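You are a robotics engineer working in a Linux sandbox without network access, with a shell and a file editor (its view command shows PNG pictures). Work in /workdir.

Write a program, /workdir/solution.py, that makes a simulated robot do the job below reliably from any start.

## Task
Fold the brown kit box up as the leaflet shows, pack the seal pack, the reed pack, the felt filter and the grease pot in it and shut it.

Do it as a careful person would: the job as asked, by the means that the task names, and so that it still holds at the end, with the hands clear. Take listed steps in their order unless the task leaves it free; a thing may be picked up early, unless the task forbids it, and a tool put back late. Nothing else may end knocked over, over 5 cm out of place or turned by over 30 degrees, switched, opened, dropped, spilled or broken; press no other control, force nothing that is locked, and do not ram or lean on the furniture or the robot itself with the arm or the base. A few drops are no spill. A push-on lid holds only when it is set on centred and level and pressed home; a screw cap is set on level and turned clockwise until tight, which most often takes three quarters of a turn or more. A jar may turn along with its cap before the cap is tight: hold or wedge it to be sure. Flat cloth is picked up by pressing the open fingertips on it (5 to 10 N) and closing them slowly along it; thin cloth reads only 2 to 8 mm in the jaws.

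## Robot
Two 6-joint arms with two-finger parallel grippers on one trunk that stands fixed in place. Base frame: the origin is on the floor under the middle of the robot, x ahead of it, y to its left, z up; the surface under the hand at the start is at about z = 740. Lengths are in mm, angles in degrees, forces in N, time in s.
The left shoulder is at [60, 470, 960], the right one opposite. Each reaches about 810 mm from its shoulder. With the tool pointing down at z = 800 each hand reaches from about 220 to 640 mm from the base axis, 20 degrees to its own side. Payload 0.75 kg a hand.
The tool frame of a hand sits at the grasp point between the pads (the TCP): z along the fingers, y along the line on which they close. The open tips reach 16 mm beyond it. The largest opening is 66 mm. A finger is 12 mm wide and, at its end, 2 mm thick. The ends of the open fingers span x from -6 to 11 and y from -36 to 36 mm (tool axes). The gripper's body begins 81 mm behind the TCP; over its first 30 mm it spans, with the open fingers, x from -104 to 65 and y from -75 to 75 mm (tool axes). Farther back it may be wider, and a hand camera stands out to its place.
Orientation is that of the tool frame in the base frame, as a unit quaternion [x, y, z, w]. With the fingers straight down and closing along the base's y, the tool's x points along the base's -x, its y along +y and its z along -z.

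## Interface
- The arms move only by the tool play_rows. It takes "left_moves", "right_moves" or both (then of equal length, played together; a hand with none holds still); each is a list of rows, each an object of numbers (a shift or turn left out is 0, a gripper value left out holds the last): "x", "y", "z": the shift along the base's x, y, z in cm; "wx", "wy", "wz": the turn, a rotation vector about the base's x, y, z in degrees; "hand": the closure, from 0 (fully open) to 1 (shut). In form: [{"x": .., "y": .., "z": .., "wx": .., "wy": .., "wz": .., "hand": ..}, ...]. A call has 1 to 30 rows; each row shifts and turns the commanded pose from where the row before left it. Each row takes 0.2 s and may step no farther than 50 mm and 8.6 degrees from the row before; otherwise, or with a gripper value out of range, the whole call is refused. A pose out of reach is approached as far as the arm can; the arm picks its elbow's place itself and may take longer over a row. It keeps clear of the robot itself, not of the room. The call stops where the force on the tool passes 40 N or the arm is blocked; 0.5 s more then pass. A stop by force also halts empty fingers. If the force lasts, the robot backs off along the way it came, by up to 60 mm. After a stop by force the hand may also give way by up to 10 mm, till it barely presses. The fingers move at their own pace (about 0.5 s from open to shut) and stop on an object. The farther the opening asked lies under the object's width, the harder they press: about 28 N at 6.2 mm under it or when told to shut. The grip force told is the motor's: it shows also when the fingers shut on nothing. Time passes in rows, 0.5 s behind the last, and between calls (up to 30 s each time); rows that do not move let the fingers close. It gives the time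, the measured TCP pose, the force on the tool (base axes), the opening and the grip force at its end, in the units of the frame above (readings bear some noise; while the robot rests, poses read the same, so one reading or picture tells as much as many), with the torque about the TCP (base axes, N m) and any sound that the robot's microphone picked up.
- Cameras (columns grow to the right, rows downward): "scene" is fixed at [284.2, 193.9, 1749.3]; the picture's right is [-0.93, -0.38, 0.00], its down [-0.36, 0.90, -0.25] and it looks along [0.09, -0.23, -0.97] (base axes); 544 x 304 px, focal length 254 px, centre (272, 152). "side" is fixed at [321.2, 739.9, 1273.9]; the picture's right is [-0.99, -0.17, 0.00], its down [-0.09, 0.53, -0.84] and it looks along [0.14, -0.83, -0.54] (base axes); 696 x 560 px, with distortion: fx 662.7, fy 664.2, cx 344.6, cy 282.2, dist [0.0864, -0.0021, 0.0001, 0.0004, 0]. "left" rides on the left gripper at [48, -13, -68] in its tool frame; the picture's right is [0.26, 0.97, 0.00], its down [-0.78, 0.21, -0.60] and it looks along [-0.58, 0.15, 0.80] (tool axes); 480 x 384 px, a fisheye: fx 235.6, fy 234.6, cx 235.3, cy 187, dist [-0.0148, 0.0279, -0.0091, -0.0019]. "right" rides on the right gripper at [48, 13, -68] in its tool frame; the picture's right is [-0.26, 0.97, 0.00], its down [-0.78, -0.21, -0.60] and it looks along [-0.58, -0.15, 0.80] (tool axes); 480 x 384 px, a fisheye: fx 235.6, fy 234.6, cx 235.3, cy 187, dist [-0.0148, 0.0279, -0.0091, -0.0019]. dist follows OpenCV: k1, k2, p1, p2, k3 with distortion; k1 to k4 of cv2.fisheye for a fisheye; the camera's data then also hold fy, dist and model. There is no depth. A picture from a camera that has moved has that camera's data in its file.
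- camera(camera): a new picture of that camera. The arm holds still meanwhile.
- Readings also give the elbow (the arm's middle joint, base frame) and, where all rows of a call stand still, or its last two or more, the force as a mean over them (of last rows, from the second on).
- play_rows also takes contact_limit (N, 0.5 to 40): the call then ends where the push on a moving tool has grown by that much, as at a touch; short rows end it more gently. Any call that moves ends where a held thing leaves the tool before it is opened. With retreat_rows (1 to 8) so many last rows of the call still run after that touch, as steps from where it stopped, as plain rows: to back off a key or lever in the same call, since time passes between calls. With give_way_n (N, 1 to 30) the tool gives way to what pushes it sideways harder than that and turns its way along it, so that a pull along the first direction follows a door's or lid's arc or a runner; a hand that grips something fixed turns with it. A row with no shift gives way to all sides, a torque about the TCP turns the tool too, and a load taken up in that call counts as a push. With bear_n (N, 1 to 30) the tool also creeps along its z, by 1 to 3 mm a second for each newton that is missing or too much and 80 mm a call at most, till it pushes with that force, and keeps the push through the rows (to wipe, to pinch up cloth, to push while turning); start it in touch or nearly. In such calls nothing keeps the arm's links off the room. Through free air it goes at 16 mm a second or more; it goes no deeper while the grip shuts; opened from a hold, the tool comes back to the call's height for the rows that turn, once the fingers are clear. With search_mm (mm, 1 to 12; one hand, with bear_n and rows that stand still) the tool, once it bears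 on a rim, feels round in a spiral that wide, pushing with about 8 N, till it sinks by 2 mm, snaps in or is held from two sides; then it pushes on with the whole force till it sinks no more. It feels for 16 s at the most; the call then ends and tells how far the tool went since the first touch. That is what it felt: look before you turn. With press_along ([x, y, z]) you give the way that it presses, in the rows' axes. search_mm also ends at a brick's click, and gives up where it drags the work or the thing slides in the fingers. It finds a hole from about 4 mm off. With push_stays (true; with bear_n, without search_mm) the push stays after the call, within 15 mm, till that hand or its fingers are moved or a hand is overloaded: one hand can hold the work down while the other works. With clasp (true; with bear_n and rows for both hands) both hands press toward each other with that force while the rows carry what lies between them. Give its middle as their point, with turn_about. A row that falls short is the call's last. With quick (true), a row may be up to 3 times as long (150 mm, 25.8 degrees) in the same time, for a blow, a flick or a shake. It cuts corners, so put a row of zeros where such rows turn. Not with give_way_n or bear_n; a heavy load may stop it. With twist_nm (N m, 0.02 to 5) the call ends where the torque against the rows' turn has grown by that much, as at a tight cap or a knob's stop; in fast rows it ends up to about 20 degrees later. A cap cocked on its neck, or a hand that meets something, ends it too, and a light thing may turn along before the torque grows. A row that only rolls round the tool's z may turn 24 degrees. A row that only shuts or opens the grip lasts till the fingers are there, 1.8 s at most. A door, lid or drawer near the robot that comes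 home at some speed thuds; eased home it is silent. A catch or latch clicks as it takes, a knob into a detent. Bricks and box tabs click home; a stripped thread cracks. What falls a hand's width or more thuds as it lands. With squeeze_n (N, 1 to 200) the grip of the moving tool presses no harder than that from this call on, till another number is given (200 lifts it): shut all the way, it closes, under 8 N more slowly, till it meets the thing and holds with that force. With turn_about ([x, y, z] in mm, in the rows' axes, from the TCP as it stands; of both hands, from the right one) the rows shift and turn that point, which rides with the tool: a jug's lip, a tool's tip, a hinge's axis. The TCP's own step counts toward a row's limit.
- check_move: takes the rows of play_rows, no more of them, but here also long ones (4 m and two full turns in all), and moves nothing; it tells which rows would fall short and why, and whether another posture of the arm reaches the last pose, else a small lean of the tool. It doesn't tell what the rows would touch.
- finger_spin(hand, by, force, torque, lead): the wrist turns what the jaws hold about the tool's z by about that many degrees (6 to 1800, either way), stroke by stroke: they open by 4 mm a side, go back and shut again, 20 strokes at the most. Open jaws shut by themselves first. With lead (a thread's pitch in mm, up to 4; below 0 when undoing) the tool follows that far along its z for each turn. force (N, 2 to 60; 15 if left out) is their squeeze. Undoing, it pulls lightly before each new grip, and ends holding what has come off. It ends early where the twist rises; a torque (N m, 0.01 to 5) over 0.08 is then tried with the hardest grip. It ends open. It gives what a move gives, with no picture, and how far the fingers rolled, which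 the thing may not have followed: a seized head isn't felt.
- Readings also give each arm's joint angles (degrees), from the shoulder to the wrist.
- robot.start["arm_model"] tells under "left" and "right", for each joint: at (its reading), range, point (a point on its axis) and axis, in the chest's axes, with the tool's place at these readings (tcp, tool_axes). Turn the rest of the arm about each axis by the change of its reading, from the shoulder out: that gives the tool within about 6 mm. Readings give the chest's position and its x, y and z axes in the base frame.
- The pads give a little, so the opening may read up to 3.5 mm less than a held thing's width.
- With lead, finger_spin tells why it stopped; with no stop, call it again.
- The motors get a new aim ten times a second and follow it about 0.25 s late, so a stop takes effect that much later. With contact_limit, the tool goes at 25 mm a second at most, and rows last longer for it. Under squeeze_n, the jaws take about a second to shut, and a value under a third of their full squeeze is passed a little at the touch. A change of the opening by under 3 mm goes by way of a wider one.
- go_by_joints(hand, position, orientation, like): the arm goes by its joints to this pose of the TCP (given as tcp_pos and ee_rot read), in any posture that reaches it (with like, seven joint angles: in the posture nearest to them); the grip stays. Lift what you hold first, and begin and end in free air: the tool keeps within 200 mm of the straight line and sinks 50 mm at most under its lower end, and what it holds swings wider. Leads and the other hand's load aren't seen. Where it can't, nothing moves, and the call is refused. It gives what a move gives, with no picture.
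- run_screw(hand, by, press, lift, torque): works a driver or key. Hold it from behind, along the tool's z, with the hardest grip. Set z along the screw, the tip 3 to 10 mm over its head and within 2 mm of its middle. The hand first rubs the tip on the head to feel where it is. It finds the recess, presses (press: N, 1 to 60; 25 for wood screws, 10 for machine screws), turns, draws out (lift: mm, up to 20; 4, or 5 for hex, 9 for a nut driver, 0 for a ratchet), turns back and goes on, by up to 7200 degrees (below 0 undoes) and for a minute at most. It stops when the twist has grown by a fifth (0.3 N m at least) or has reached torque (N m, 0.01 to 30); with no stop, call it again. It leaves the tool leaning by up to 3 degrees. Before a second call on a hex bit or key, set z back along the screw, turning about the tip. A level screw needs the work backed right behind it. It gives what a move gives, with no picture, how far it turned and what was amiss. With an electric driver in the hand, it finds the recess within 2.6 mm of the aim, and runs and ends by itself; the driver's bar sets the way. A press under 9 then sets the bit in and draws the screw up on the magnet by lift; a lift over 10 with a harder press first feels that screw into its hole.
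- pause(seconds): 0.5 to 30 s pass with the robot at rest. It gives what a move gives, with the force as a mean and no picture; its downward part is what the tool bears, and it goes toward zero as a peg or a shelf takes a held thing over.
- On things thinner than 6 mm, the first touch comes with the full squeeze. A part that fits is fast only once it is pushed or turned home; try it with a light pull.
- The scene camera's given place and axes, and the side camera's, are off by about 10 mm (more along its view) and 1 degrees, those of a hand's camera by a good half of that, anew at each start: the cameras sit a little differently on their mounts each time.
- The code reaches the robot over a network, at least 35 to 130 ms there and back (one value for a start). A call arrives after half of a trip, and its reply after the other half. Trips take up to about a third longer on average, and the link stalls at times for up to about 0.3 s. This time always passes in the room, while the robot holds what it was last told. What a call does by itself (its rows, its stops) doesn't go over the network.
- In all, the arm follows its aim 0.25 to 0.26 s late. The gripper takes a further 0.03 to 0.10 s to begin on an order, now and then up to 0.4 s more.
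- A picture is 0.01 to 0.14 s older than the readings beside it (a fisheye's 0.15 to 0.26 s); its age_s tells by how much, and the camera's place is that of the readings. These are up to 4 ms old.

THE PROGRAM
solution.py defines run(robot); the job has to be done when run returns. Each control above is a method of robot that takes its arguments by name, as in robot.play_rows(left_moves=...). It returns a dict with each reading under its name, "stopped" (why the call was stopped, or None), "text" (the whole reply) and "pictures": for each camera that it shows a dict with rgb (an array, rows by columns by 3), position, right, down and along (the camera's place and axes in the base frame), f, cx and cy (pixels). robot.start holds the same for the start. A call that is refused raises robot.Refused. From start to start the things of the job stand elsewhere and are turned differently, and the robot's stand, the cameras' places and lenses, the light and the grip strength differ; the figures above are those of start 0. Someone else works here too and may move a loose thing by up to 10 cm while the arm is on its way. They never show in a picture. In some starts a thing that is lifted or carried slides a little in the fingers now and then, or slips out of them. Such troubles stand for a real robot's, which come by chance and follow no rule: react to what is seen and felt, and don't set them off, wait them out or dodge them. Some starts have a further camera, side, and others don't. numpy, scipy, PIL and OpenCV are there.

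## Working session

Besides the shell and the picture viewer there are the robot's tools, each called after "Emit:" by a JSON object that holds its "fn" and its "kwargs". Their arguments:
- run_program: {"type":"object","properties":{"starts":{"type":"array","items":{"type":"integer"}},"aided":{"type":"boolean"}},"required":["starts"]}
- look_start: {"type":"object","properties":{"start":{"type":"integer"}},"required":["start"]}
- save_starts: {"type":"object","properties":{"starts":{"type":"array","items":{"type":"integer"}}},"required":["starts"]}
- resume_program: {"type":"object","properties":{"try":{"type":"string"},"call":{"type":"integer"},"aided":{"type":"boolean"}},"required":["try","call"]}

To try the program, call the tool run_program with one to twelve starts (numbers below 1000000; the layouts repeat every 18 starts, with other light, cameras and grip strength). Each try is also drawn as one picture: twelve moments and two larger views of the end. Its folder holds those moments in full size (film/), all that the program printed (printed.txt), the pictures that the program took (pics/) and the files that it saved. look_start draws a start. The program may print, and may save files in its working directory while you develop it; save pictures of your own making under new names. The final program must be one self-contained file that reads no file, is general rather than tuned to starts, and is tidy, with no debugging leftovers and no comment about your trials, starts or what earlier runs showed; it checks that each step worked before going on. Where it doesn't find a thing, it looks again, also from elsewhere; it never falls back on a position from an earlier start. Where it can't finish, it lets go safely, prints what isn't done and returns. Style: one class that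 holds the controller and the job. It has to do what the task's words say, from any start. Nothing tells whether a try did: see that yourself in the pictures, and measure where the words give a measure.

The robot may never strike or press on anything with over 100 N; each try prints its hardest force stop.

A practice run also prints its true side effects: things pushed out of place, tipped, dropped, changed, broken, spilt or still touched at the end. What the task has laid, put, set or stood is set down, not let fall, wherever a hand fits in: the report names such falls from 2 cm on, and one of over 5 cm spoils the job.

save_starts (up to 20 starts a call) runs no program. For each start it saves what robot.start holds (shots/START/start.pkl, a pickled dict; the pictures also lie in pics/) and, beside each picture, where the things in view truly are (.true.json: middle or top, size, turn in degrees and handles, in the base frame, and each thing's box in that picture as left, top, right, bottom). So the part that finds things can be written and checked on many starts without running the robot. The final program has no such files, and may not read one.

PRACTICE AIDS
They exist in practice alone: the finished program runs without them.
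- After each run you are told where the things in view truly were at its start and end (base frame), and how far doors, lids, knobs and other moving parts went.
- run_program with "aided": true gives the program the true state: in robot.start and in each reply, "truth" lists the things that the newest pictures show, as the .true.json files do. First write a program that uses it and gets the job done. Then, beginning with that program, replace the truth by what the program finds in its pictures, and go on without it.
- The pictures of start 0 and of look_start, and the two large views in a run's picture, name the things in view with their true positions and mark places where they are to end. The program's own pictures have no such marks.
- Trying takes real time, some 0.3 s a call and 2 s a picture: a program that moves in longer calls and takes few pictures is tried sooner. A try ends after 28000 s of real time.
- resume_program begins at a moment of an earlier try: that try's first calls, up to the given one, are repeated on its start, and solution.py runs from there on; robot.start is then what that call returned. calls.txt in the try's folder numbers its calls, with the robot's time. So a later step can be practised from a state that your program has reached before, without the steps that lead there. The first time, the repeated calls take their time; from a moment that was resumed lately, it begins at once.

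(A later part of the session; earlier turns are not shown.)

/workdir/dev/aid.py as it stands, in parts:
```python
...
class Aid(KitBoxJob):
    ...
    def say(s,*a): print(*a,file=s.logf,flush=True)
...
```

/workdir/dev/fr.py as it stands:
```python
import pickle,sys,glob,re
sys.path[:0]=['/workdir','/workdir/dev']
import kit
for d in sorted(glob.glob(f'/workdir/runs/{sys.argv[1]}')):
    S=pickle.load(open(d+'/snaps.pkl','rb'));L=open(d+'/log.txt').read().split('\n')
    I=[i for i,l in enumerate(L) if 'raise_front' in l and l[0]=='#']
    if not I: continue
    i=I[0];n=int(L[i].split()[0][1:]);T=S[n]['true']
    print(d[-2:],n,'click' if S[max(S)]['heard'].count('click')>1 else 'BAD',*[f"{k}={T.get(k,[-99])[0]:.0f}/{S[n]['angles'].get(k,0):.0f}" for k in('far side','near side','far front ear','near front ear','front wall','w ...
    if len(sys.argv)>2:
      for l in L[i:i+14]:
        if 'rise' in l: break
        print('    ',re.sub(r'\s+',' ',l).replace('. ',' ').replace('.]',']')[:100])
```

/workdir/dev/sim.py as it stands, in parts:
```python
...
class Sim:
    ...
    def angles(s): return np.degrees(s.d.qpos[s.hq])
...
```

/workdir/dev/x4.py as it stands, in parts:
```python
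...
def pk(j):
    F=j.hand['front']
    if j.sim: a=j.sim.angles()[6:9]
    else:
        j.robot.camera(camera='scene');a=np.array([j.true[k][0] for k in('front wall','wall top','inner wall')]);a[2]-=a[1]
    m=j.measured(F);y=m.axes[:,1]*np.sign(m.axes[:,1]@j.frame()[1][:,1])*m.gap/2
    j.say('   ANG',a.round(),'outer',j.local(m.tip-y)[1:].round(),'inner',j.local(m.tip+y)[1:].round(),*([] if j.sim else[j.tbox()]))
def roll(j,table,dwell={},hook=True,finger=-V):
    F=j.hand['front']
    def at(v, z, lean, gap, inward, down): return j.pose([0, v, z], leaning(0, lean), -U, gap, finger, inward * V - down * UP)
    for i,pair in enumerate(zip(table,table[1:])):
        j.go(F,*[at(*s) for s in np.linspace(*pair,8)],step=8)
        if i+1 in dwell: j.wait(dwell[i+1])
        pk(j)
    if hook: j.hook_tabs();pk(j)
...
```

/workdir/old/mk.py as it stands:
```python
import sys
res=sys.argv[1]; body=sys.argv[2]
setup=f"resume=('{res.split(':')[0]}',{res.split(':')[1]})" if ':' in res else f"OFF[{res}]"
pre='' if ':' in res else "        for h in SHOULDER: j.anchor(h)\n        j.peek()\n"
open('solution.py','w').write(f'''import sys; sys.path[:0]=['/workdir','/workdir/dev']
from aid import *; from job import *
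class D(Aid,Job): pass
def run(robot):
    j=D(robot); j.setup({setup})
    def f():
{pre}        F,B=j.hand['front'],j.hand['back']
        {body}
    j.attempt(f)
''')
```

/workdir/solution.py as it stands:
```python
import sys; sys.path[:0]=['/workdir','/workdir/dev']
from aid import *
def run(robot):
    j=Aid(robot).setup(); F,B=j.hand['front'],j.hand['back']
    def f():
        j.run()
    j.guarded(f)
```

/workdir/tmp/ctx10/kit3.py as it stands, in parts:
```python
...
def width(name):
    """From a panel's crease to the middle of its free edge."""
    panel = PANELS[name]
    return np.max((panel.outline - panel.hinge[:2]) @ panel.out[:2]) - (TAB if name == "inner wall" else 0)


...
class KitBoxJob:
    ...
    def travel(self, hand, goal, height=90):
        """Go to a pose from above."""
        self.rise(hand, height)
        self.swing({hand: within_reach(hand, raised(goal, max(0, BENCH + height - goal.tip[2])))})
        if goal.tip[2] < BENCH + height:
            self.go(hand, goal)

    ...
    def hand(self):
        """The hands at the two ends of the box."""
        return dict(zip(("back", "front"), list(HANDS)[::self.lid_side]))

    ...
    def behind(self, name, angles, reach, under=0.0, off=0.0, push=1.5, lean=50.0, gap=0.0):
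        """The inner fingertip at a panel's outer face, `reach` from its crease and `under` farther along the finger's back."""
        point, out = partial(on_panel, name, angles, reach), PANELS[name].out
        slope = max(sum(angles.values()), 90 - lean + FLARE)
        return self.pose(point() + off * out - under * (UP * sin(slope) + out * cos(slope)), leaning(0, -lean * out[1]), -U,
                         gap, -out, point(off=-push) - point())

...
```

```bash
cd /workdir && cat dev/x4.py && cat mk.py && ls dev && cat Q S T R | head -80
```

```text
from aid import *
def pk(j):
    F=j.hand['front']
    if j.sim: a=j.sim.angles()[6:9]
    else:
        j.robot.camera(camera='scene');a=np.array([j.true[k][0] for k in('front wall','wall top','inner wall')]);a[2]-=a[1]
    m=j.measured(F);y=m.axes[:,1]*np.sign(m.axes[:,1]@j.frame()[1][:,1])*m.gap/2
    j.say('   ANG',a.round(),'outer',j.local(m.tip-y)[1:].round(),'inner',j.local(m.tip+y)[1:].round(),*([] if j.sim else[j.tbox()]))
def roll(j,table,dwell={},hook=True,finger=-V):
    F=j.hand['front']
    def at(v, z, lean, gap, inward, down): return j.pose([0, v, z], leaning(0, lean), -U, gap, finger, inward * V - down * UP)
    for i,pair in enumerate(zip(table,table[1:])):
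        j.go(F,*[at(*s) for s in np.linspace(*pair,8)],step=8)
        if i+1 in dwell: j.wait(dwell[i+1])
        pk(j)
    if hook: j.hook_tabs();pk(j)
OLD=[(-105, 28, 48, OPEN, 2, 0), (-83, 36, 48, 56, 8, 2), (-83, 37, 39, 30, 8, 11), (-83, 35, 36, 30, 6, 12),
        (-83, 30, 30, 44, 4, 6), (-83, 28, 20, 37, 4, 6), (-83, 25, 12, 29, 4, 5), (-83, 19, 4, 22, 3, 3)]
B1=[(-74,88,48,60,1,0),(-86,70,48,50,2,0),(-79,69,48,50,5,1),(-71,66,48,50,10,8),(-66,60,48,46,8,13),(-63,54,44,40,5,14)]
def b1(j,B=B1):
    roll(j,B,hook=False,finger=V);roll(j,OLD[3:])
import sys
# mk.py [run:call] "setup keywords" ["code"]
a=sys.argv[1:];res=a.pop(0).split(':') if a and ':' in a[0] and 'start' in a[0] else None
kw=','.join(([f"resume=('{res[0]}',{res[1]})"] if res else [])+[k for k in a[:1] if k])
open('/workdir/solution.py','w').write(f'''import sys; sys.path[:0]=['/workdir','/workdir/dev']
from aid import *
def run(robot):
    j=Aid(robot).setup({kw}); F,B=j.hand['front'],j.hand['back']
    def f():
        {a[1] if len(a)>1 else 'j.run()'}
    j.guarded(f)
''')
__pycache__
aid.py
blank.png
cam.py
carve.py
ed.py
fitcal.py
fitcam.py
fitfric.py
fmax.py
fr.py
geo0.py
items.json
jd.py
pic.py
plot.py
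poses.json
pr2.py
prise.py
rp.py
sec.py
show.py
sim.py
summ.py
tops.py
tr.py
x1.py
x2.py
x3.py
x4.py
x5.py
#!/bin/bash
# short outcome of each try of a run
for d in runs/$1_*; do echo "${d##*_start}: $(grep -E 'PRINT|@  at|CRASH|LOST' $d/log.txt | sed -E 's/@ PRINT //; s/Trying to //; s/a move was stopped: stopped in //; s/: the force on the tool passed its limit//; s/\(the readings.*//; s/ go:.*#/ #/; s/@  at //; s/The box is folded.*/DONE/' | cut -c1-110 | tr '\n' ';')"; done
#!/bin/bash
# S run start [pattern]
grep -v '^#' /workdir/runs/$1_start$2/log.txt | grep -E "${3:-.}" | sed 's/  */ /g; s/\. /  /g; s/\.\]/]/g; s/  */ /g; s/stopped in row.*(\(.*\) hand): the force.*/FORCE \1/' | cut -c1-${4:-150}
#!/bin/bash
# T run start from to [pattern]
awk -v a=$3 -v b=$4 '/^#[0-9]/{n=substr($1,2)+0} /^@[0-9]+ #/{n=substr($2,2)+0} n>=a&&n<=b' /workdir/runs/$1_start$2/log.txt | grep -E "${5:-.}" | sed 's/  */ /g; s/\. /  /g; s/\.\]/]/g; s/  */ /g; s/\[ /[/g; s/stopped in row \([0-9]*\).*(\(.*\) hand): the force.*/FORCE \2 row \1/' | cut -c1-170
#!/bin/bash
d=$(ls -td /workdir/runs/* | head -1); grep -E "${1:-.}" $d/log.txt | sed 's/  */ /g; s/\. /  /g; s/\.\]/]/g; s/  */ /g; s/\[ /[/g; s/stopped in row \([0-9]*\).*(\(.*\) hand): the force.*/FORCE \2 row \1/' | cut -c1-${2:-170}
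```

```bash
cd /workdir && sed -n 1,260p kit.py
```

```text
"""Fold the kit box, pack four things in it and shut it.

The hand cameras and the joint readings are first calibrated on the flat blank. Each fold is then made by one hand
while the other holds the box, is overbent and held against the card's spring-back, and is checked by fitting a model
of the box to new pictures. Lengths are in mm, angles in degrees and forces in N.
"""
import re
from collections import namedtuple
from functools import lru_cache, partial
from itertools import product
from types import SimpleNamespace

import cv2
import numpy as np
from scipy.ndimage import map_coordinates
from scipy.optimize import least_squares
from scipy.spatial.transform import Rotation

# ---------------------------------------------------------------- the arms
BENCH = 740.0
U, V, UP = np.eye(3)
HANDS = {"left": 1, "right": -1}
SHOULDER = {hand: np.array([60.0, 470.0 * s, 960.0]) for hand, s in HANDS.items()}
UPPER_ARM, FOREARM, HAND = np.array([60.0, 0.0, 300.0]), 300.0, 199.8
TIP = np.array([2.0, 0.0, 16.0])                    # middle of the fingertips, tool frame
OPEN = 66.0
FLARE = 22.0  # slope of a finger's back
JOINT_MIN = np.array([-175, -104, 15, -175, -105, -175])
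JOINT_MAX = np.array([175, 70, 178, 175, 126, 175])
GIVE = np.array([0.29, 0.158, 0.175, 0.95, 0.33, 0.27])  # degrees per N m
SAG = np.array([0, 0.2, 0.13, 0.4, 0.2, 0])  # the same under the arm's own weight
DRAG = np.array([0.1, 0.38, 0.5, 0.17, 0.2, 0.2])  # degrees by which friction holds a joint back
DRAG_PER_LOAD = np.array([0, 0.11, 0, 0, 0, 0])
STAND = np.array([(210.0, y, z) for y in range(-600, 601, 15) for z in (790, 815, 840)])  # front of the arms' base plate

Pose = namedtuple("Pose", "tip axes gap push", defaults=[np.zeros(3)])


def sin(degrees):
    return np.sin(np.radians(degrees))


def cos(degrees):
    return np.cos(np.radians(degrees))


def unit(vector):
    return np.asarray(vector, float) / np.linalg.norm(vector)


def about_z(degrees):
    c, s = cos(degrees), sin(degrees)
    return np.array([[c, -s, 0], [s, c, 0], [0, 0, 1]])


def about_y(degrees):
    c, s = cos(degrees), sin(degrees)
    return np.array([[c, 0, s], [0, 1, 0], [-s, 0, c]])


def turned(vector):
    return Rotation.from_rotvec(vector, degrees=True).as_matrix()


def turn_between(start, end):
    return Rotation.from_matrix(end @ start.T).as_rotvec(degrees=True)


def leaning(u, v):
    """Direction of fingers that point down, and by these angles along the first and the second axis."""
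    return np.array([np.tan(np.radians(u)), np.tan(np.radians(v)), -1.0])


def bench_pose(point, fingers, camera, gap):
    """The tips are at `point` over the bench, the fingers point along `fingers`, the camera stands out towards `camera`."""
    z = unit(fingers)
    y = unit(np.cross(z, camera))
    return Pose(point + BENCH * UP, np.array([np.cross(y, z), y, z]).T, gap)


def home_pose(hand):
    return bench_pose([340, 470 * HANDS[hand], 220], leaning(0, 0), -U, OPEN)


def forward(hand, q):
    """TCP, tool axes, elbow and wrist at the joint angles q."""
    upper = about_z(q[0]) @ about_y(q[1])
    fore = upper @ about_y(q[2])
    elbow = SHOULDER[hand] + upper @ UPPER_ARM
    wrist = elbow + FOREARM * fore[:, 2]
    axes = fore @ about_z(q[3]) @ about_y(q[4]) @ about_z(q[5])
    return wrist + HAND * axes[:, 2], axes, elbow, wrist


def inverse(hand, pose):
    """Joint angles for a pose; a pose out of reach gives an elbow below its range."""
    wrist = pose.tip - pose.axes @ (TIP + HAND * UP) - SHOULDER[hand]
    upper, bend = np.linalg.norm(UPPER_ARM), np.arctan2(UPPER_ARM[0], UPPER_ARM[2])
    elbow = np.arccos(np.clip((wrist @ wrist - upper**2 - FOREARM**2) / (2 * upper * FOREARM), -1, 1))
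    lean = np.arctan2(np.hypot(*wrist[:2]), wrist[2])
    lean -= np.arctan2(FOREARM * np.sin(elbow), upper + FOREARM * np.cos(elbow))
    q = np.degrees([np.arctan2(wrist[1], wrist[0]), lean - bend, elbow + bend])
    m = (about_z(q[0]) @ about_y(q[1] + q[2])).T @ pose.axes
    rest = [np.arctan2(m[1, 2], m[0, 2]), np.arccos(np.clip(m[2, 2], -1, 1)), np.arctan2(m[2, 1], -m[2, 0])]
    return np.r_[q, np.degrees(rest)]


def within_reach(hand, pose, reach=592.0):
    """The pose, leaning about its tips towards the shoulder as far as it has to."""
    for _ in range(45):
        shaft = -pose.axes @ (TIP + HAND * UP)
        if np.linalg.norm(pose.tip + shaft - SHOULDER[hand]) < reach and inverse(hand, pose)[1] < 65:
            break
        pose = pose._replace(axes=turned(unit(np.cross(shaft, SHOULDER[hand] - pose.tip))) @ pose.axes)
    return pose


def pose_at(hand, q, gap=0.0):
    tcp, axes = forward(hand, q)[:2]
    return Pose(tcp + axes @ TIP, axes, gap)


def spare(q):
    """Degrees that the joints have to spare; a nearly straight wrist counts as a limit."""
    return min(np.min(q - JOINT_MIN) - 4, np.min(JOINT_MAX - q) - 4, q[4] - 18)


def with_wrist_set(hand, tip, q):
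    """Joint angles that bring the tips to a point while the wrist's joints stay as in q."""
    limits = np.minimum(JOINT_MIN + 5, q - 0.01)[:3], np.maximum(JOINT_MAX - 5, q + 0.01)[:3]
    return np.r_[least_squares(lambda arm: pose_at(hand, np.r_[arm, q[3:]]).tip - tip, q[:3], bounds=limits).x, q[3:]]


def moments(hand, q, push):
    """Moments about the joints (N m): of the arm's own weight, and of a force at the fingertips."""
    tcp, tool, elbow, wrist = forward(hand, q)
    shoulder, fore = SHOULDER[hand], about_z(q[0]) @ about_y(q[1] + q[2])
    axes = np.array([UP, fore[:, 1], fore[:, 1], fore[:, 2], (fore @ about_z(q[3]))[:, 1], tool[:, 2]])
    joints = np.array([shoulder, shoulder, elbow, wrist, wrist, wrist])
    weight = np.zeros(6)
    for mass, centre, n in ((0.79, shoulder + 0.68 * (elbow - shoulder), 2), (0.74, elbow + 0.62 * (wrist - elbow), 4),
                            (0.12, wrist + 45 * tool[:, 2], 5), (0.62, wrist + tool @ [-12, 0, 115], 6)):
        lever = centre - joints[:n]
        weight[:n] += mass * 9.81e-3 * (lever[:, 0] * axes[:n, 1] - lever[:, 1] * axes[:n, 0])
    return weight, np.cross(axes, tcp + tool @ TIP - joints) @ push / 1000


def raised(pose, height, **changes):
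    return pose._replace(tip=pose.tip + height * UP, **changes)


def clearance(pose, points):
    """How far the nearest of these points stays from the fingers, the rail and the cameras of a hand."""
    x, y, z = ((points - pose.tip) @ pose.axes + TIP).T
    back, side = TIP[2] - z, np.abs(y) - pose.gap / 2
    parts = ([np.abs(x - 2) - np.minimum(6 + 0.37 * back, 28), -side, side - np.minimum(2 + 0.41 * back, 23), -back],
             [np.abs(x) - 28, np.abs(y) - 75, z + 72], [x - 65, -x, np.abs(y) - 24, z + 65], [-104 - x, x, np.abs(y) - 24, z + 90])
    return min(np.max(part, axis=0).min() for part in parts)


# ---------------------------------------------------------------- the box
# Box frame: the origin is on the bench under the middle of the base, u runs across the box away from the robot,
# v towards the lid. A panel is given as it lies in the flat blank; its angle is 0 flat and 90 in the shut box.
CARD, TAB = 3.0, 2.5
Panel = namedtuple("Panel", "parent hinge out outline")


def blank():
    def strip(half, near, far, far_half=None):
        return [(-half, near), (half, near), (far_half or half, far), (-(far_half or half), far)]

    inner = [(89.5, -141.2), (86, -193.5), (65, -193.5), (65, -196), (35, -196), (35, -193.5)]
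    inner += [(-u, v) for u, v in inner[::-1]]
    panels = {
        "base": (None, (0, 0), (0, 1), strip(91.5, -81.5, 81.5)),
        "front wall": ("base", (0, -81.5), (0, -1), strip(91.5, -81.5, -134.6)),
        "wall top": ("front wall", (0, -134.6), (0, -1), strip(89.5, -134.6, -141.2)),
        "inner wall": ("wall top", (0, -141.2), (0, -1), inner),
        "back wall": ("base", (0, 81.5), (0, 1), strip(91.5, 81.5, 134.7)),
        "lid": ("back wall", (0, 134.7), (0, 1), strip(87, 134.7, 287.7)),
        "flap": ("lid", (0, 287.7), (0, 1), strip(82, 287.7, 333, 70)),
    }
    ear = [(93.5, 78.2), (143, 78.2), (143, 118), (133.5, 138.2), (93.5, 138.2)]
    wing = [(87, 281), (87, 140), (105, 149), (120, 167), (132, 190), (132, 264)]
    side = [(91.5, -78.2), (91.5, 78.2), (144.5, 78.2), (144.5, -78.2)]
    for name, s in SIDES.items():
        panels[f"{name} side"] = ("base", (91.5 * s, 0), (s, 0), np.multiply(side, (s, 1)))
        panels[f"{name} wing"] = ("lid", (87 * s, 0), (s, 0), np.multiply(wing, (s, 1)))
        for end, t in ENDS.items():
            panels[f"{name} {end} ear"] = (f"{name} side", (0, 78.2 * t), (0, t), np.multiply(ear, (s, t)))
    return {name: Panel(parent, np.array([*hinge, CARD / 2]), np.array([*out, 0.0]), np.array(outline, float))
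            for name, (parent, hinge, out, outline) in panels.items()}


SIDES, ENDS = {"far": 1, "near": -1}, {"front": -1, "back": 1}
PANELS = blank()


def width(name):
    """From a panel's crease to the middle of its free edge."""
    panel = PANELS[name]
    return np.max((panel.outline - panel.hinge[:2]) @ panel.out[:2]) - (TAB if name == "inner wall" else 0)


def crease_angle(name, angles):
    """The inner wall's angle runs up to 180, and the wall top's crease takes the first part of it."""
    top = min(90, 0.85 * angles.get("inner wall", 0.0))
    return top if name == "wall top" else angles.get(name, 0.0) - top * (name == "inner wall")


def folded(name, angles):
    """Turn and shift that take a panel from the flat blank to its place at these crease angles."""
    panel = PANELS[name]
    if panel.parent is None:
        return np.eye(3), np.zeros(3)
    turn, shift = folded(panel.parent, angles)
    fold = turned(np.cross(panel.out, UP) * crease_angle(name, angles))
    return turn @ fold, shift + turn @ (panel.hinge - fold @ panel.hinge)


def on_panel(name, angles, out, along=0.0, off=0.0):
    """The point `out` from a panel's crease, at `along` in the crease's direction, `off` its outer face."""
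    panel = PANELS[name]
    turn, shift = folded(name, angles)
    return turn @ (panel.hinge + out * panel.out + along * np.abs(panel.out[[1, 0, 2]]) - (off + CARD / 2) * UP) + shift


def rim(outline):
    """Points round a panel on both its faces, and beside each a second one a little farther round."""
    points = []
    for a, b in zip(outline, np.roll(outline, -1, axis=0)):
        for p in np.linspace(a, b, 1 + int(np.linalg.norm(b - a) / 6), endpoint=False):
            points.append([[[*(p + ahead * unit(b - a)), z] for ahead in (0, 1)] for z in (0, CARD)])
    return np.array(points)


RIMS = {name: rim(panel.outline) for name, panel in PANELS.items()}
RIM_ENDS = np.cumsum([len(points) for points in RIMS.values()])[:-1]


@lru_cache(64)
def box_shape(angles):
    frames = {name: folded(name, dict(angles)) for name in RIMS}
    return np.concatenate([RIMS[name] @ turn.T + shift for name, (turn, shift) in frames.items()])


# ---------------------------------------------------------------- the things to pack
Thing = namedtuple("Thing", "colour length width height slot")
THINGS = {"seal pack": Thing("blue", 58, 54, 20, (28, -26)), "reed pack": Thing("green", 62, 34, 18, (-40, -26)),
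          "felt filter": Thing("white", 41.5, 41.5, 20, (-40, 40)), "grease pot": Thing("red", 37.5, 37.5, 21, (20, 40))}


def is_round(thing):
    return thing.length == thing.width


def thing_points(thing, place, floor=0.0):
    """Points round the foot and the top of a thing at (x, y, yaw)."""
    ring = np.c_[cos(np.arange(0, 360, 15)), sin(np.arange(0, 360, 15)), np.zeros(24)]
    if not is_round(thing):
```

```bash
cd /workdir && sed -n 1,200p dev/aid.py; ./T 080 42 236 256; ./T 080 52 280 302
```

```text
"""Development wrapper round kit.py: logging against the truth, snapshots for resuming."""
import sys,pickle,copy,traceback,inspect,os,time
sys.path[:0]=['/workdir','/workdir/dev']
import kit; from kit import *
np.set_printoptions(precision=1,suppress=True,linewidth=200)
class Count:
    def __init__(s,robot,job): s.r=robot; s.n=0; s.start=robot.start; s.Refused=robot.Refused; s.job=job
    def __getattr__(s,k):
        def f(**a):
            s.n+=1; o=getattr(s.r,k)(**a)
            if k=='camera': s.job.got(o)
            return o
        return f
SKIP=('robot','sim','logf','snaps','frames','data','first','last','peeks')
class Aid(KitBoxJob):
    sim=None; first=0; last=99; peeks=()
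    def setup(s,resume=None,log='log.txt',**k):
        s.robot=Count(s.robot,s); s.logf=open(log,'w') if log else sys.stdout; s.snaps={}; s.frames=[]; s.true={}; s.data=[]; s.tp={}; s.stepno=0; kit.print=lambda *a:s.say('@ PRINT',*a); s.__dict__.update(k)
        if resume:
            s.__dict__.update(pickle.load(open(f'/workdir/runs/{resume[0]}/snaps.pkl','rb'))[resume[1]]); s.robot.n=resume[1]; s.first=s.stepno
        return s
    def canon(s,n):
        n=n.replace('brown kit box ','').replace('lid wing','wing').replace('lid flap','flap');a,b=('far','near')[::s.lid_side]
        return n.replace('right',a).replace('left',b)
    def got(s,o):
        for t in o.get('truth',[]):
            if 'now' in t: s.true[s.canon(t['name'])]=(float(t['now']),s.robot.n)
            elif t['name'] in THINGS or t['name']=='brown kit box':
                n=t['name'];p=np.array([*t['centre'][:2],t['yaw'],t['centre'][2]-BENCH,t.get('tilt',0)],float)
                if n in s.tp and np.hypot(*(p-s.tp[n])[:2])>15: s.say('  > jump',s.robot.n,s.where(),n,s.tp[n],p)
                s.tp[n]=p
        if s.true.get('inner wall',[0,-1])[1]==s.robot.n: s.true['inner wall']=(s.true['inner wall'][0]+s.true.get('wall top',[0])[0],s.robot.n)
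    def tbox(s):
        p=s.tp.get('brown kit box',np.zeros(3))[:3].copy(); p[2]=(p[2]+(180 if s.lid_side>0 else 0))%360-180; return p
    def say(s,*a): print(*a,file=s.logf,flush=True)
    def state(s): return copy.deepcopy({k:({a:b for a,b in v.items() if a!='pictures'} if k=='reading' else v) for k,v in s.__dict__.items() if k not in SKIP})
    def where(s):
        f=[f for f in inspect.stack(0) if f.filename.endswith('kit.py') and f.function not in('play','move','go','swing','<lambda>','view','<listcomp>')]; return f'{f[0].function}:{f[0].lineno}' if f else '-'
    def steps(s): return super().steps()[s.first:s.last]
    def attempt(s,what,step):
        names=[w for w,_ in super().steps()]; s.stepno=names.index(what) if what in names else 99
        def f():
            s.snaps[s.robot.n]=s.state(); s.say(f"@{s.stepno} #{s.robot.n} {s.reading['clock']:.0f}s {what}")
            try: step()
            except Exception: s.say('@  at',' '.join(f'{f.name}:{f.lineno}' for f in traceback.extract_tb(sys.exc_info()[2]) if f.filename.endswith('kit.py')),'#',s.robot.n); raise
        return super().attempt(what,f)
    def play(s,tracks,**o):
        try: super().play(tracks,**o)
        except Setback as e:
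            for h,t in tracks.items(): s.say('  range',h,np.min([q for q,*_ in t],0),np.max([q for q,*_ in t],0))
            raise
        finally:
            w=s.where();A=s.frame()[1]
            for h in tracks:
                m=s.measured(h);s.say(f"#{s.robot.n} {w} {'F' if h==s.hand['front'] else 'B'}",s.local(m.tip).round(),'e',(m.tip-s.aimed(h).tip)@A,'f',(s.reading[h+'_wrist_force']@A).round(),f'g{m.gap:.1f}')
                if min(q[4] for q,*_ in tracks[h])<16: s.say('  !! J5',w,h,round(min(q[4] for q,*_ in tracks[h])))
            x=[l for l in s.reading['text'].split('\n') if l and not l.startswith(('left_','right_','chest','clock','stops so')) and 'joints allow' not in l]
            if x: s.say('  **',x)
            if s.sim:
                bad={f'{a}/{b}':round(f) for (a,b),f in s.sim.hits.items() if 'finger' not in a or 'finger' in b or s.sim.own[s.sim.gn.index(b)] or b=='plate'}; s.sim.hits={}
                if bad: s.say('  !! HIT',w,bad)
                s.frames.append((f'{s.robot.n} {w}',s.sim.d.qpos.copy()))
            else:
                s.snaps[s.robot.n]=s.state()
                if w.split(':')[0] in s.peeks: s.peek()
    def peek(s,cam='scene'):
        old=dict(s.true); s.robot.camera(camera=cam)
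        s.say('   >>',s.tbox(),*[f'{k} {v[0]:.0f},' for k,v in s.true.items() if abs(v[0]-old.get(k,[0])[0])>.7])
    def view(s,camera):
        v=super().view(camera); v.n=s.robot.n; return v
    def keep(s,kind,views,*a): s.data.append((kind,s.state(),[(v.n,v.camera,{**v.lens,'rgb':cv2.imencode('.png',v.lens['rgb'])[1]},v.joints) for v in views],*a))
    def fit_errors(s,views):
        s.keep('cal',views)
        try: super().fit_errors(views)
        finally: s.say('@  cal',s.place,s.place-s.tbox())
    def wait(s,t):
        super().wait(t)
        if 'click' in s.reading['text']: s.say('  ** click in wait')
    def track(s,views):
        expected=s.folding; s.keep('track',views,expected); ok=super().track(views); T={k:v[0] for k,v in s.true.items() if v[1]>s.robot.n-4}
        s.say('@  box',*([] if ok else['LOST']),s.place.round(),*([s.place-s.tbox()] if s.tp else[]),*[f'{k} {a:.0f}/{T.get(k,np.nan):.0f}' for k,a in s.angles.items() if k in expected or abs(a-T.get(k,a))>7]); return ok
    def note(s,name,views):
        if len(views)==1: s.keep('note',views,name)
        ok=super().note(name,views); t=s.tp.get(name,np.zeros(5))
        s.say('  thing',s.robot.n,name,*([s.places[name],(s.places[name]-t[:3]+90)%180-90] if ok else['NONE']),t[3:]); return ok
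    def slid(s,*a): d=super().slid(*a); s.say('  slid',d); return d
    def guarded(s,f):
        try: f()
        except Exception: s.say('@ CRASH',traceback.format_exc()[-900:])
        s.say('@ end',s.robot.n,s.reading['clock'],round(time.process_time()))
        if not s.sim:
            for n in ('snaps','data'): pickle.dump(getattr(s,n),open(n+'.pkl','wb'))
#236 look_at_box:768 B [-40 226 220] e [2.8 -0.1 0.1] f [1 -1 -4] g0.0
#236 look_at_box:768 F [-48 -141 221] e [-0.5 3.1 0.7] f [-1 -2 -6] g0.0
@ box [436 -52 1] [7 1.7 0.5] front wall 0/5 inner wall 31/26
#241 travel:632 B [3 54 91] e [3.3 1.5 1.3] f [-7 8 2] g0.0
#242 travel:634 B [2 53 76] e [2.1 1.5 0.7] f [3 -1 3] g0.0
#244 hold:815 B [2 53 6] e [1.7 0.9 1.3] f [0 -1 12] g0.0
#245 travel:632 F [-2 -218 90] e [-2.3 4.5 -0.5] f [4 0 3] g0.0
#246 travel:634 F [-1 -219 23] e [-1 3.4 -0.1] f [-7 -0 4] g0.0
#247 raise_front:993 F [3 -96 57] e [3 1.3 3.7] f [-5 -6 7] g51.0
#251 roll_front:1007 F [-2 -73 20] e [-1.8 -0.7 0.7] f [-12 -13 10] g23.1
#252 hook_tabs:1016 F [-0 -80 15] e [-0.3 -1.7 0.7] f [6 5 -7] g9.2
#253 hook_tabs:1021 F [0 -81 6] e [0.2 -2.7 -1.3] f [-2 -0 12] g8.8
#254 hook_tabs:1022 F [-1 -82 3] e [-1.4 -4.2 -4.3] f [-5 -5 8] g35.4
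#255 rise:625 F [-1 -80 88] e [-0.5 -2 -1.8] f [-1 -2 -6] g35.7
#280 look_at_box:768 B [-46 226 218] e [-0.8 1.1 -2.2] f [1 -2 -3] g0.0
#280 look_at_box:768 F [-44 -146 223] e [0.4 -0.7 2.6] f [-1 -1 -6] g0.0
@ box [420 -56 0] [6.5 3.6 0.2] front wall -0/2 inner wall 29/27
#285 travel:632 B [0 52 92] e [0.3 -0.2 1.8] f [-7 7 1] g0.0
#286 travel:634 B [-1 51 76] e [-0.7 -0.6 0.5] f [2 -2 3] g0.0
#288 hold:815 B [-0 50 7] e [-0.4 -1.7 2.2] f [-4 3 15] g0.0
#289 travel:632 F [-1 -223 93] e [-0.9 0.4 2.7] f [3 -1 4] g0.0
#290 travel:634 F [1 -223 24] e [0.6 0.4 2.8] f [-7 -1 5] g0.0
#291 raise_front:993 F [3 -100 59] e [3 -1.8 5 ] f [-6 -5 6] g50.3
#298 roll_front:1007 F [-1 -72 18] e [-1.1 0.2 -1.3] f [-6 -7 6] g22.6
#300 hook_tabs:1016 F [-2 -79 14] e [-1.9 -1.2 0.3] f [6 7 -9] g8.1
#301 hook_tabs:1021 F [-1 -80 9] e [-0.8 -1.6 2 ] f [-2 -1 14] g8.9
#302 hook_tabs:1021 F [-2 -79 6] e [-1.9 -1.4 -1 ] f [2 3 7] g9.2
```

```bash
cd /workdir && ./T 080 42 205 236 | cut -c1-120; ./S 080 52 '^@[0-9]' | head -12; python3 dev/fr.py '080*' | head -30;  python3 dev/fr.py '078*' | head -30
```

```text
@6 #207 501s roll the front wall in
#208 travel:632 B [3 53 90] e [2.6 0.9 0.5] f [-8 8 3] g0.0
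#209 travel:634 B [2 53 74] e [2.2 1.2 -0.7] f [2 -1 4] g0.0
#211 hold:815 B [2 53 5] e [2.3 0.6 0.5] f [-0 6 20] g0.0
#212 travel:632 F [-3 -166 89] e [-2.6 3.1 -1.2] f [3 1 3] g66.0
#213 travel:634 F [-2 -167 30] e [-1.8 2.3 -1.6] f [2 1 4] g66.0
#214 engage:870 F [-2 -167 5] e [-1.9 2.1 -0.9] f [4 2 14] g66.0
#215 engage:873 F [0 -160 5] e [0.5 -1.6 2 ] f [-17 -28 18] g66.0
#217 prise:882 F [2 -136 52] e [2.4 8.6 5.5] f [3 -8 2] g66.0
#218 prise:884 F [-2 -167 43] e [-1.8 3.5 -0.4] f [9 5 -4] g66.0
#219 engage:870 F [-2 -167 6] e [-1.9 1.5 -0.4] f [-1 -1 11] g66.0
#220 engage:873 F [0 -153 5] e [0.5 4.6 2.2] f [-13 -21 11] g66.0
#222 prise:882 F [-7 -127 44] e [-7.2 15.9 -3.1] f [0 -4 -7] g66.0
#223 prise:884 F [-1 -166 44] e [-1.3 4.8 0.4] f [9 5 -3] g66.0
#224 engage:870 F [-2 -167 5] e [-2.3 2.1 -1.3] f [4 1 13] g66.0
#225 engage:873 F [-0 -154 5] e [-0 3.2 1.7] f [-12 -21 12] g66.0
#227 prise:882 F [-7 -125 45] e [-7.3 16.8 -1.7] f [-1 -3 -6] g66.0
#228 prise:884 F [-2 -167 44] e [-2.3 3.7 0.9] f [10 6 -4] g66.0
#229 engage:870 F [-3 -166 5] e [-3.3 2.4 -0.8] f [2 -0 9] g66.0
#230 engage:873 F [-0 -154 6] e [-0.2 6.9 2.5] f [-12 -16 11] g66.0
#231 fold_up:896 F [-1 -115 58] e [-0.8 5.4 3.6] f [-5 -6 -2] g66.0
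#233 fold_up:900 F [-2 -158 80] e [-1.6 4.5 -0.1] f [3 1 -5] g66.0
#234 rise:625 F [-0 -160 90] e [-0.2 3 0.5] f [-2 -0 -5] g66.0
#235 rise:625 B [1 53 92] e [1.4 0.6 2.4] f [-1 1 -5] g0.0
#236 look_at_box:768 B [-40 226 220] e [2.8 -0.1 0.1] f [1 -1 -4] g0.0
#236 look_at_box:768 F [-48 -141 221] e [-0.5 3.1 0.7] f [-1 -2 -6] g0.0
@ box [436 -52 1] [7 1.7 0.5] front wall 0/5 inner wall 31/26
@0 #0 0s find the flat box
@1 #70 125s make room on the bench
@2 #143 240s fold up one side
@2 #164 279s fold up one side
@3 #188 357s fold up the other side
@4 #223 460s turn in the far front ear
@5 #243 520s turn in the near front ear
@6 #261 578s roll the front wall in
@6 #317 707s roll the front wall in
@6 #344 764s roll the front wall in
@6 #368 820s roll the front wall in
@6 #394 877s roll the front wall in
40 234 click far side=86/87 near side=91/90 far front ear=88/85 near front ear=86/85 front wall=4/1 wall top=21/0 inner wall=22/30 [-3.1 -1.2 -0.9
42 247 BAD far side=88/90 near side=92/91 far front ear=86/85 near front ear=88/85 front wall=5/0 wall top=1/0 inner wall=26/31 [7.  1.7 0.5
43 260 click far side=88/89 near side=90/91 far front ear=85/85 near front ear=84/85 front wall=7/3 wall top=16/0 inner wall=17/22 [0.8 5.  1. 
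50 261 click far side=88/89 near side=90/90 far front ear=87/85 near front ear=84/85 front wall=11/5 wall top=4/0 inner wall=15/27 [ 5.4 -0.8 -0.5
51 262 click far side=88/89 near side=91/91 far front ear=87/85 near front ear=86/85 front wall=6/3 wall top=7/0 inner wall=23/28 [6.8 7.3 1. 
52 291 BAD far side=88/89 near side=90/90 far front ear=86/85 near front ear=86/85 front wall=2/-0 wall top=4/0 inner wall=27/29 [6.5 3.6 0.2
54 263 click far side=87/88 near side=92/90 far front ear=89/85 near front ear=88/85 front wall=8/5 wall top=1/0 inner wall=18/27 [ 2.8 -0.2 -0.4
56 268 click far side=86/86 near side=90/91 far front ear=87/85 near front ear=86/85 front wall=7/4 wall top=1/0 inner wall=21/25 [-2.5 -1.6 -0.7
57 245 click far side=88/89 near side=91/91 far front ear=88/85 near front ear=87/85 front wall=9/9 wall top=1/0 inner wall=19/20 [6.5 5.1 0.3
66 235 click far side=86/87 near side=91/91 far front ear=86/85 near front ear=86/85 front wall=5/1 wall top=5/0 inner wall=24/29 [-2.9 -2.  -0.1
31 282 click far side=87/87 near side=88/89 far front ear=85/85 near front ear=85/85 front wall=6/2 wall top=7/0 inner wall=22/30 [2.3 3.5 0.3
36 299 click far side=87/87 near side=91/92 far front ear=89/85 near front ear=87/85 front wall=10/7 wall top=1/0 inner wall=18/22 [ 2.6 -1.1  0.2
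37 272 click far side=87/88 near side=91/91 far front ear=83/85 near front ear=86/85 front wall=9/3 wall top=15/0 inner wall=16/29 [ 1.8 -0.4  0.6
38 265 click far side=86/87 near side=90/91 far front ear=86/85 near front ear=88/85 front wall=7/1 wall top=4/0 inner wall=24/31 [-3.  -1.4 -0.3
39 271 click far side=87/89 near side=90/91 far front ear=86/85 near front ear=84/85 front wall=6/0 wall top=4/0 inner wall=22/30 [4.8 3.7 1.1
41 246 click far side=86/86 near side=92/91 far front ear=85/85 near front ear=88/85 front wall=9/3 wall top=10/0 inner wall=21/33 [-2.4  0.8  0.6
44 267 click far side=88/88 near side=90/90 far front ear=87/85 near front ear=87/85 front wall=8/7 wall top=1/0 inner wall=20/22 [-2.1 -2.3 -0.9
45 224 click far side=88/89 near side=90/91 far front ear=86/85 near front ear=86/85 front wall=5/1 wall top=5/0 inner wall=26/30 [-5.2  0.4  0.4
46 211 click far side=86/87 near side=91/91 far front ear=86/85 near front ear=85/85 front wall=5/6 wall top=21/0 inner wall=22/19 [-7. -4.  0.
47 233 click far side=88/89 near side=89/88 far front ear=86/85 near front ear=86/85 front wall=6/3 wall top=1/0 inner wall=23/27 [ 0.  -3.9 -0.2
48 233 click far side=86/87 near side=89/90 far front ear=86/85 near front ear=86/85 front wall=5/1 wall top=4/0 inner wall=23/29 [-3.8 -2.7  0.3
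53 260 click far side=87/88 near side=89/89 far front ear=86/85 near front ear=85/85 front wall=8/6 wall top=11/0 inner wall=21/23 [-3.2 -0.1 -0.2
```

```bash
cd /workdir && cat >> dev/x4.py <<'E'
def low(j,d,hook=True):
    F=j.hand['front']
    def at(wall, off=0.0):
        return j.behind("inner wall", {"front wall": wall, "inner wall": min(j.angles["inner wall"], 45)},
                           width("inner wall"), min(40+d, 8 + wall), off, 2, lean=48, gap=np.interp(wall, [30, 70], [0, 50]))
    start=max(j.angles['front wall'],0)
    j.travel(F, at(start, off=40))
    P=[at(wall) for wall in np.linspace(start, 84, 16)]
    j.say('   outer z',[round(p.tip[2]-BENCH-abs(p.axes[2,1])*p.gap/2) for p in P])
    j.go(F,*P, step=10);pk(j)
    B=[(-84-.3*d,70-d,48,50,2,0),(-79-.4*d,69-d,48,50,5,1),(-71-.6*d,66-.8*d,48,50,10,8),(-66-.6*d,60-.4*d,48,46,8,13),(-63-.4*d,54-.2*d,44,40,5,14)]
    roll(j,B,hook=False,finger=V);roll(j,[(-92-.4*d,26-.2*d,44,40,5,14)]+ROLL,hook=hook)
E
python3 mk.py 080_start42:244 "" "import x4; x4.low(j,6)"
```

```text
(no output)
```

Emit:
{"fn": "resume_program", "kwargs": {"try": "080_start42", "call": 244, "aided": true}}

```text
start 42: the program ran to its end; ended at 648 s after 28 calls; force stops 0; side effects: kit box is still touched; kit box inner is still touched; picture: runs/081_start42/film.png
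truly, at the start (base frame, mm): brown kit box middle [435.0, 17.0, 741.0], turned -9.0 degrees; seal pack middle [593.0, 388.0, 750.0], turned 161.0 degrees; brown kit box inside top [436.0, 19.0, 743.0], turned -9.0 degrees; reed pack middle [331.0, 405.0, 749.0], turned 2.0 degrees; felt filter middle [650.0, -237.0, 750.0], turned 83.0 degrees; grease pot middle [589.0, -352.0, 750.0], turned -14.0 degrees; brown kit box lid flap middle [482.0, 323.0, 741.0], turned to 0.0 degrees (shut 90.0, open 0.0); brown kit box lid middle [467.0, 226.0, 741.0], turned to 0.0 degrees (shut 90.0, open 0.0); brown kit box left lid wing middle [361.0, 245.0, 741.0], turned to 0.0 degrees (shut 90.0, open 0.0); brown kit box right lid wing middle [574.0, 213.0, 741.0], turned to 0.0 degrees (shut 90.0, open 0.0); brown kit box back wall middle [452.0, 124.0, 741.0], turned to -0.0 degrees (shut 90.0, open 0.0); brown kit box left back ear middle [335.0, 141.0, 741.0], turned to 0.0 degrees (shut 90.0, open 0.0); brown kit box right back ear middle [568.0, 106.0, 741.0], turned to 0.0 degrees (shut 90.0, open 0.0); brown kit box left front ear middle [303.0, -72.0, 741.0], turned to -0.0 degrees (shut 90.0, open 0.0); brown kit box inner wall middle [410.0, -149.0, 741.0], turned to -0.0 degrees (shut 90.0, open 0.0); brown kit box wall top middle [415.0, -120.0, 741.0], turned to -0.0 degrees (shut 90.0, open 0.0)
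truly, at the end (base frame, mm): brown kit box middle [429.0, -56.0, 741.0], turned 1.0 degrees; seal pack middle [593.0, 388.0, 750.0], turned 161.0 degrees; brown kit box inside top [429.0, -54.0, 743.0], turned 1.0 degrees; reed pack middle [331.0, 405.0, 749.0], turned 2.0 degrees; felt filter middle [503.0, -413.0, 750.0], turned 85.0 degrees; grease pot middle [589.0, -352.0, 750.0], turned -14.0 degrees; brown kit box front wall middle [430.0, -137.0, 768.0], turned to 89.9 degrees (shut 90.0, open 0.0); brown kit box inner wall middle [430.0, -127.0, 773.0], turned to 118.5 degrees (shut 90.0, open 0.0); brown kit box wall top middle [430.0, -135.0, 797.0], turned to 50.1 degrees (shut 90.0, open 0.0); brown kit box back wall middle [427.0, 53.0, 741.0], turned to 0.1 degrees (shut 90.0, open 0.0); brown kit box left front ear middle [368.0, -135.0, 767.0], turned to 89.6 degrees (shut 90.0, open 0.0); brown kit box right front ear middle [492.0, -133.0, 768.0], turned to 89.6 degrees (shut 90.0, open 0.0); brown kit box left side middle [338.0, -57.0, 768.0], turned to 91.2 degrees (shut 90.0, open 0.0); brown kit box left back ear middle [322.0, 47.0, 768.0], turned to -29.1 degrees (shut 90.0, open 0.0); brown kit box right side middle [520.0, -54.0, 768.0], turned to 90.7 degrees (shut 90.0, open 0.0); brown kit box right back ear middle [537.0, 47.0, 768.0], turned to -39.3 degrees (shut 90.0, open 0.0)
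truly, parts that move: brown kit box lid flap turns from 90 (shut) to 0 (open) degrees: 0 at the start, 0 to 0 on the way, 0 at the end; brown kit box lid turns from 90 (shut) to 0 (open) degrees: 0 at the start, -0.3 to 0.1 on the way, -0.2 at the end; brown kit box left lid wing turns from 90 (shut) to 0 (open) degrees: 0 at the start, 0 to 0.1 on the way, 0.1 at the end; brown kit box right lid wing turns from 90 (shut) to 0 (open) degrees: 0 at the start, 0 to 0.2 on the way, 0.2 at the end; brown kit box back wall turns from 90 (shut) to 0 (open) degrees: -0 at the start, -0.2 to 1.8 on the way, 0.1 at the end; brown kit box left back ear turns from 90 (shut) to 0 (open) degrees: 0 at the start, -55.3 to 0.1 on the way, -29.1 at the end; brown kit box right back ear turns from 90 (shut) to 0 (open) degrees: 0 at the start, -70 to 0.1 on the way, -39.3 at the end; brown kit box left front ear turns from 90 (shut) to 0 (open) degrees: -0 at the start, -55.4 to 146.8 on the way, 89.6 at the end
```

```bash
cd /workdir && ./R . 130
```

```text
#245 travel:632 F [-1 -219 89] e [-1.1 3.7 -0.6] f [3 1 3] g0.0
#246 travel:634 F [-0 -220 23] e [-0.4 2.9 0.2] f [-8 -2 4] g0.0
 outer z [23, 28, 33, 37, 41, 44, 42, 38, 37, 36, 34, 32, 29, 28, 29, 30]
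#247 - F [3 -99 50] e [2.8 0.7 2.2] f [-6 -6 6] g50.0
 ANG [67 12 74] outer [-116 32] inner [-83 69] [429 -54 1]
#249 - F [3 -93 49] e [2.8 5 4.8] f [-6 -6 7] g50.3
 ANG [71 12 78] outer [-110 30] inner [-77 68] [429 -54 1]
#251 - F [1 -84 47] e [0.7 7.5 4 ] f [-2 -5 7] g50.3
 ANG [80 12 79] outer [-100 28] inner [-67 65] [429 -54 1]
#253 - F [-4 -80 40] e [-4 4.9 -0.5] f [-5 -4 7] g46.9
 ANG [80 11 96] outer [-96 23] inner [-64 57] [429 -54 1]
#255 - F [-6 -78 33] e [-5.5 2 -6.2] f [-1 -2 1] g43.5
 ANG [82 11 114] outer [-93 18] inner [-62 48] [429 -54 1]
#257 - F [-5 -66 34] e [-5.5 -0.6 -6.1] f [-8 -7 -1] g43.9
 ANG [86 8 110] outer [-85 23] inner [-47 45] [429 -54 1]
#261 - F [-4 -67 30] e [-3.9 -1.5 -4.6] f [-10 -10 2] g38.4
 ANG [86 7 122] outer [-85 23] inner [-49 36] [429 -54 1]
#264 - F [-4 -70 24] e [-3.9 -1.1 -3.7] f [-10 -10 6] g29.2
 ANG [90 7 135] outer [-84 21] inner [-56 27] [429 -54 1]
#266 - F [-3 -71 19] e [-2.6 0.9 -0.6] f [-10 -10 7] g24.8
 ANG [90 14 138] outer [-84 18] inner [-59 20] [429 -54 1]
#268 hook_tabs:1016 F [-2 -78 14] e [-2.3 0.1 -0.2] f [11 12 -8] g12.2
#269 hook_tabs:1016 F [-2 -80 10] e [-2.3 -2.2 -3.7] f [7 8 -10] g8.2
#270 hook_tabs:1021 F [-3 -81 5] e [-2.6 -3.2 -2.1] f [-2 1 14] g8.8
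#271 hook_tabs:1022 F [-2 -85 3] e [-2 -7 -4.2] f [-4 -5 11] g34.7
 ANG [90 50 118] outer [-102 4] inner [-68 2] [429 -56 1]
@ end 272 648.2 1
```

```bash
cd /workdir && cat >> dev/x4.py <<'E'
def rs(j):
    F=j.hand['front']
    def at(wall, off=0.0):
        return j.behind("inner wall", {"front wall": wall, "inner wall": min(j.angles["inner wall"], 45)},
                           width("inner wall"), min(40, 8 + wall), off, 2, lean=48, gap=np.interp(wall, [30, 70], [0, 50]))
    start=max(j.angles['front wall'],0)
    j.travel(F, at(start, off=40));pk(j)
    for w in np.linspace(start, 84, 16):
        j.go(F,at(w), step=10);pk(j)
E
python3 mk.py 080_start42:244 "" "import x4; x4.rs(j)"
```

```text
(no output)
```

Emit:
{"fn": "resume_program", "kwargs": {"try": "080_start42", "call": 244, "aided": true}}

```text
start 42: the program ran to its end; ended at 626 s after 35 calls; force stops 0; side effects: kit box is still touched; kit box inner is still touched; picture: runs/082_start42/film.png
truly, at the start (base frame, mm): brown kit box middle [435.0, 17.0, 741.0], turned -9.0 degrees; seal pack middle [593.0, 388.0, 750.0], turned 161.0 degrees; brown kit box inside top [436.0, 19.0, 743.0], turned -9.0 degrees; reed pack middle [331.0, 405.0, 749.0], turned 2.0 degrees; felt filter middle [650.0, -237.0, 750.0], turned 83.0 degrees; grease pot middle [589.0, -352.0, 750.0], turned -14.0 degrees; brown kit box lid flap middle [482.0, 323.0, 741.0], turned to 0.0 degrees (shut 90.0, open 0.0); brown kit box lid middle [467.0, 226.0, 741.0], turned to 0.0 degrees (shut 90.0, open 0.0); brown kit box left lid wing middle [361.0, 245.0, 741.0], turned to 0.0 degrees (shut 90.0, open 0.0); brown kit box right lid wing middle [574.0, 213.0, 741.0], turned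 to 0.0 degrees (shut 90.0, open 0.0); brown kit box back wall middle [452.0, 124.0, 741.0], turned to -0.0 degrees (shut 90.0, open 0.0); brown kit box left back ear middle [335.0, 141.0, 741.0], turned to 0.0 degrees (shut 90.0, open 0.0); brown kit box right back ear middle [568.0, 106.0, 741.0], turned to 0.0 degrees (shut 90.0, open 0.0); brown kit box left front ear middle [303.0, -72.0, 741.0], turned to -0.0 degrees (shut 90.0, open 0.0); brown kit box inner wall middle [410.0, -149.0, 741.0], turned to -0.0 degrees (shut 90.0, open 0.0); brown kit box wall top middle [415.0, -120.0, 741.0], turned to -0.0 degrees (shut 90.0, open 0.0)
truly, at the end (base frame, mm): brown kit box middle [429.0, -54.0, 741.0], turned 1.0 degrees; seal pack middle [593.0, 388.0, 750.0], turned 161.0 degrees; brown kit box inside top [429.0, -53.0, 743.0], turned 1.0 degrees; reed pack middle [331.0, 405.0, 749.0], turned 2.0 degrees; felt filter middle [503.0, -413.0, 750.0], turned 85.0 degrees; grease pot middle [589.0, -352.0, 750.0], turned -14.0 degrees; brown kit box wall top middle [431.0, -140.0, 798.0], turned to 6.5 degrees (shut 90.0, open 0.0); brown kit box inner wall middle [430.0, -125.0, 822.0], turned to 34.2 degrees (shut 90.0, open 0.0); brown kit box front wall middle [431.0, -138.0, 768.0], turned to 85.0 degrees (shut 90.0, open 0.0); brown kit box back wall middle [427.0, 54.0, 742.0], turned to 0.2 degrees (shut 90.0, open 0.0); brown kit box right front ear middle [493.0, -132.0, 769.0], turned to 89.2 degrees (shut 90.0, open 0.0); brown kit box left front ear middle [369.0, -134.0, 768.0], turned to 89.4 degrees (shut 90.0, open 0.0); brown kit box left side middle [338.0, -56.0, 768.0], turned to 90.8 degrees (shut 90.0, open 0.0); brown kit box left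 back ear middle [321.0, 47.0, 768.0], turned to -29.1 degrees (shut 90.0, open 0.0); brown kit box right side middle [521.0, -52.0, 768.0], turned to 88.4 degrees (shut 90.0, open 0.0); brown kit box right back ear middle [538.0, 49.0, 767.0], turned to -39.3 degrees (shut 90.0, open 0.0)
truly, parts that move: brown kit box lid flap turns from 90 (shut) to 0 (open) degrees: 0 at the start, 0 to 0 on the way, 0 at the end; brown kit box lid turns from 90 (shut) to 0 (open) degrees: 0 at the start, -0.2 to 0 on the way, -0.2 at the end; brown kit box left lid wing turns from 90 (shut) to 0 (open) degrees: 0 at the start, 0 to 0.1 on the way, 0.1 at the end; brown kit box right lid wing turns from 90 (shut) to 0 (open) degrees: 0 at the start, 0 to 0 on the way, 0 at the end; brown kit box back wall turns from 90 (shut) to 0 (open) degrees: -0 at the start, -0 to 0.2 on the way, 0.2 at the end; brown kit box left back ear turns from 90 (shut) to 0 (open) degrees: 0 at the start, -29.1 to 0 on the way, -29.1 at the end; brown kit box right back ear turns from 90 (shut) to 0 (open) degrees: 0 at the start, -39.3 to 0 on the way, -39.3 at the end; brown kit box left front ear turns from 90 (shut) to 0 (open) degrees: -0 at the start, -0 to 89.4 on the way, 89.4 at the end
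```

```bash
cd /workdir && ./R . 130 | paste - - | cut -c1-170
```

```text
#245 travel:632 F [-2 -218 89] e [-2.1 4.2 -0.6] f [3 1 3] g0.0	#246 travel:634 F [-0 -219 23] e [-0.3 3.1 0 ] f [-8 -1 4] g0.0
 ANG [5 1 24] outer [-219 23] inner [-219 23] [429 -54 1]	#248 - F [-1 -182 22] e [-0.8 0.2 -1 ] f [-8 -5 4] g0.0
 ANG [4 2 27] outer [-182 22] inner [-182 22] [429 -54 1]	#250 - F [2 -177 29] e [1.8 0.1 1 ] f [-3 -4 -4] g0.0
 ANG [5 4 33] outer [-177 29] inner [-177 29] [429 -54 1]	#252 - F [3 -170 36] e [2.7 0.4 3.3] f [-2 -4 -3] g0.0
 ANG [6 7 39] outer [-170 36] inner [-170 36] [429 -54 1]	#254 - F [3 -162 40] e [2.9 0.4 3.4] f [-3 -5 -4] g0.0
 ANG [9 9 42] outer [-162 40] inner [-162 40] [429 -54 1]	#256 - F [2 -154 42] e [2.2 -0.7 1.6] f [-1 -5 0] g0.0
 ANG [15 9 42] outer [-154 42] inner [-154 42] [429 -54 1]	#258 - F [3 -146 45] e [2.6 -1.8 1.1] f [-2 -5 -5] g0.0
 ANG [22 10 43] outer [-146 45] inner [-146 45] [429 -54 1]	#260 - F [3 -138 48] e [3.3 -0.9 2.7] f [-3 -8 -3] g3.4
 ANG [33 10 41] outer [-139 47] inner [-137 49] [429 -54 1]	#262 - F [3 -134 50] e [2.6 0.6 2.4] f [2 -3 -4] g11.2
 ANG [42 7 34] outer [-138 46] inner [-130 55] [429 -54 1]	#264 - F [2 -132 51] e [1.7 -0.3 1.1] f [0 -5 -4] g17.7
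 ANG [47 6 33] outer [-138 44] inner [-126 58] [429 -54 1]	#266 - F [2 -128 54] e [1.5 0.8 2.5] f [-3 -4 -3] g25.5
 ANG [54 6 32] outer [-136 44] inner [-119 63] [429 -54 1]	#268 - F [2 -125 55] e [1.9 0.5 2.8] f [-2 -3 -4] g32.3
 ANG [59 6 32] outer [-135 43] inner [-114 67] [429 -54 1]	#270 - F [2 -120 57] e [2.1 1.5 4.1] f [-5 -5 -0] g38.8
 ANG [65 6 31] outer [-132 42] inner [-107 71] [429 -54 1]	#272 - F [3 -115 55] e [2.5 2.4 3.1] f [-8 -5 8] g47.3
 ANG [69 7 36] outer [-130 38] inner [-99 73] [429 -54 1]	#274 - F [2 -109 55] e [1.8 2.1 2.4] f [-6 -5 7] g50.3
 ANG [74 6 35] outer [-126 36] inner [-93 74] [429 -54 1]	#276 - F [2 -103 56] e [2.1 1.7 2.3] f [-7 -6 6] g50.3
 ANG [80 6 35] outer [-120 37] inner [-86 75] [429 -54 1]	#278 - F [2 -96 55] e [1.8 1.4 1.6] f [-7 -6 7] g50.3
 ANG [85 6 34] outer [-113 36] inner [-79 74] [429 -54 1]	@ end 279 626.2 1
```

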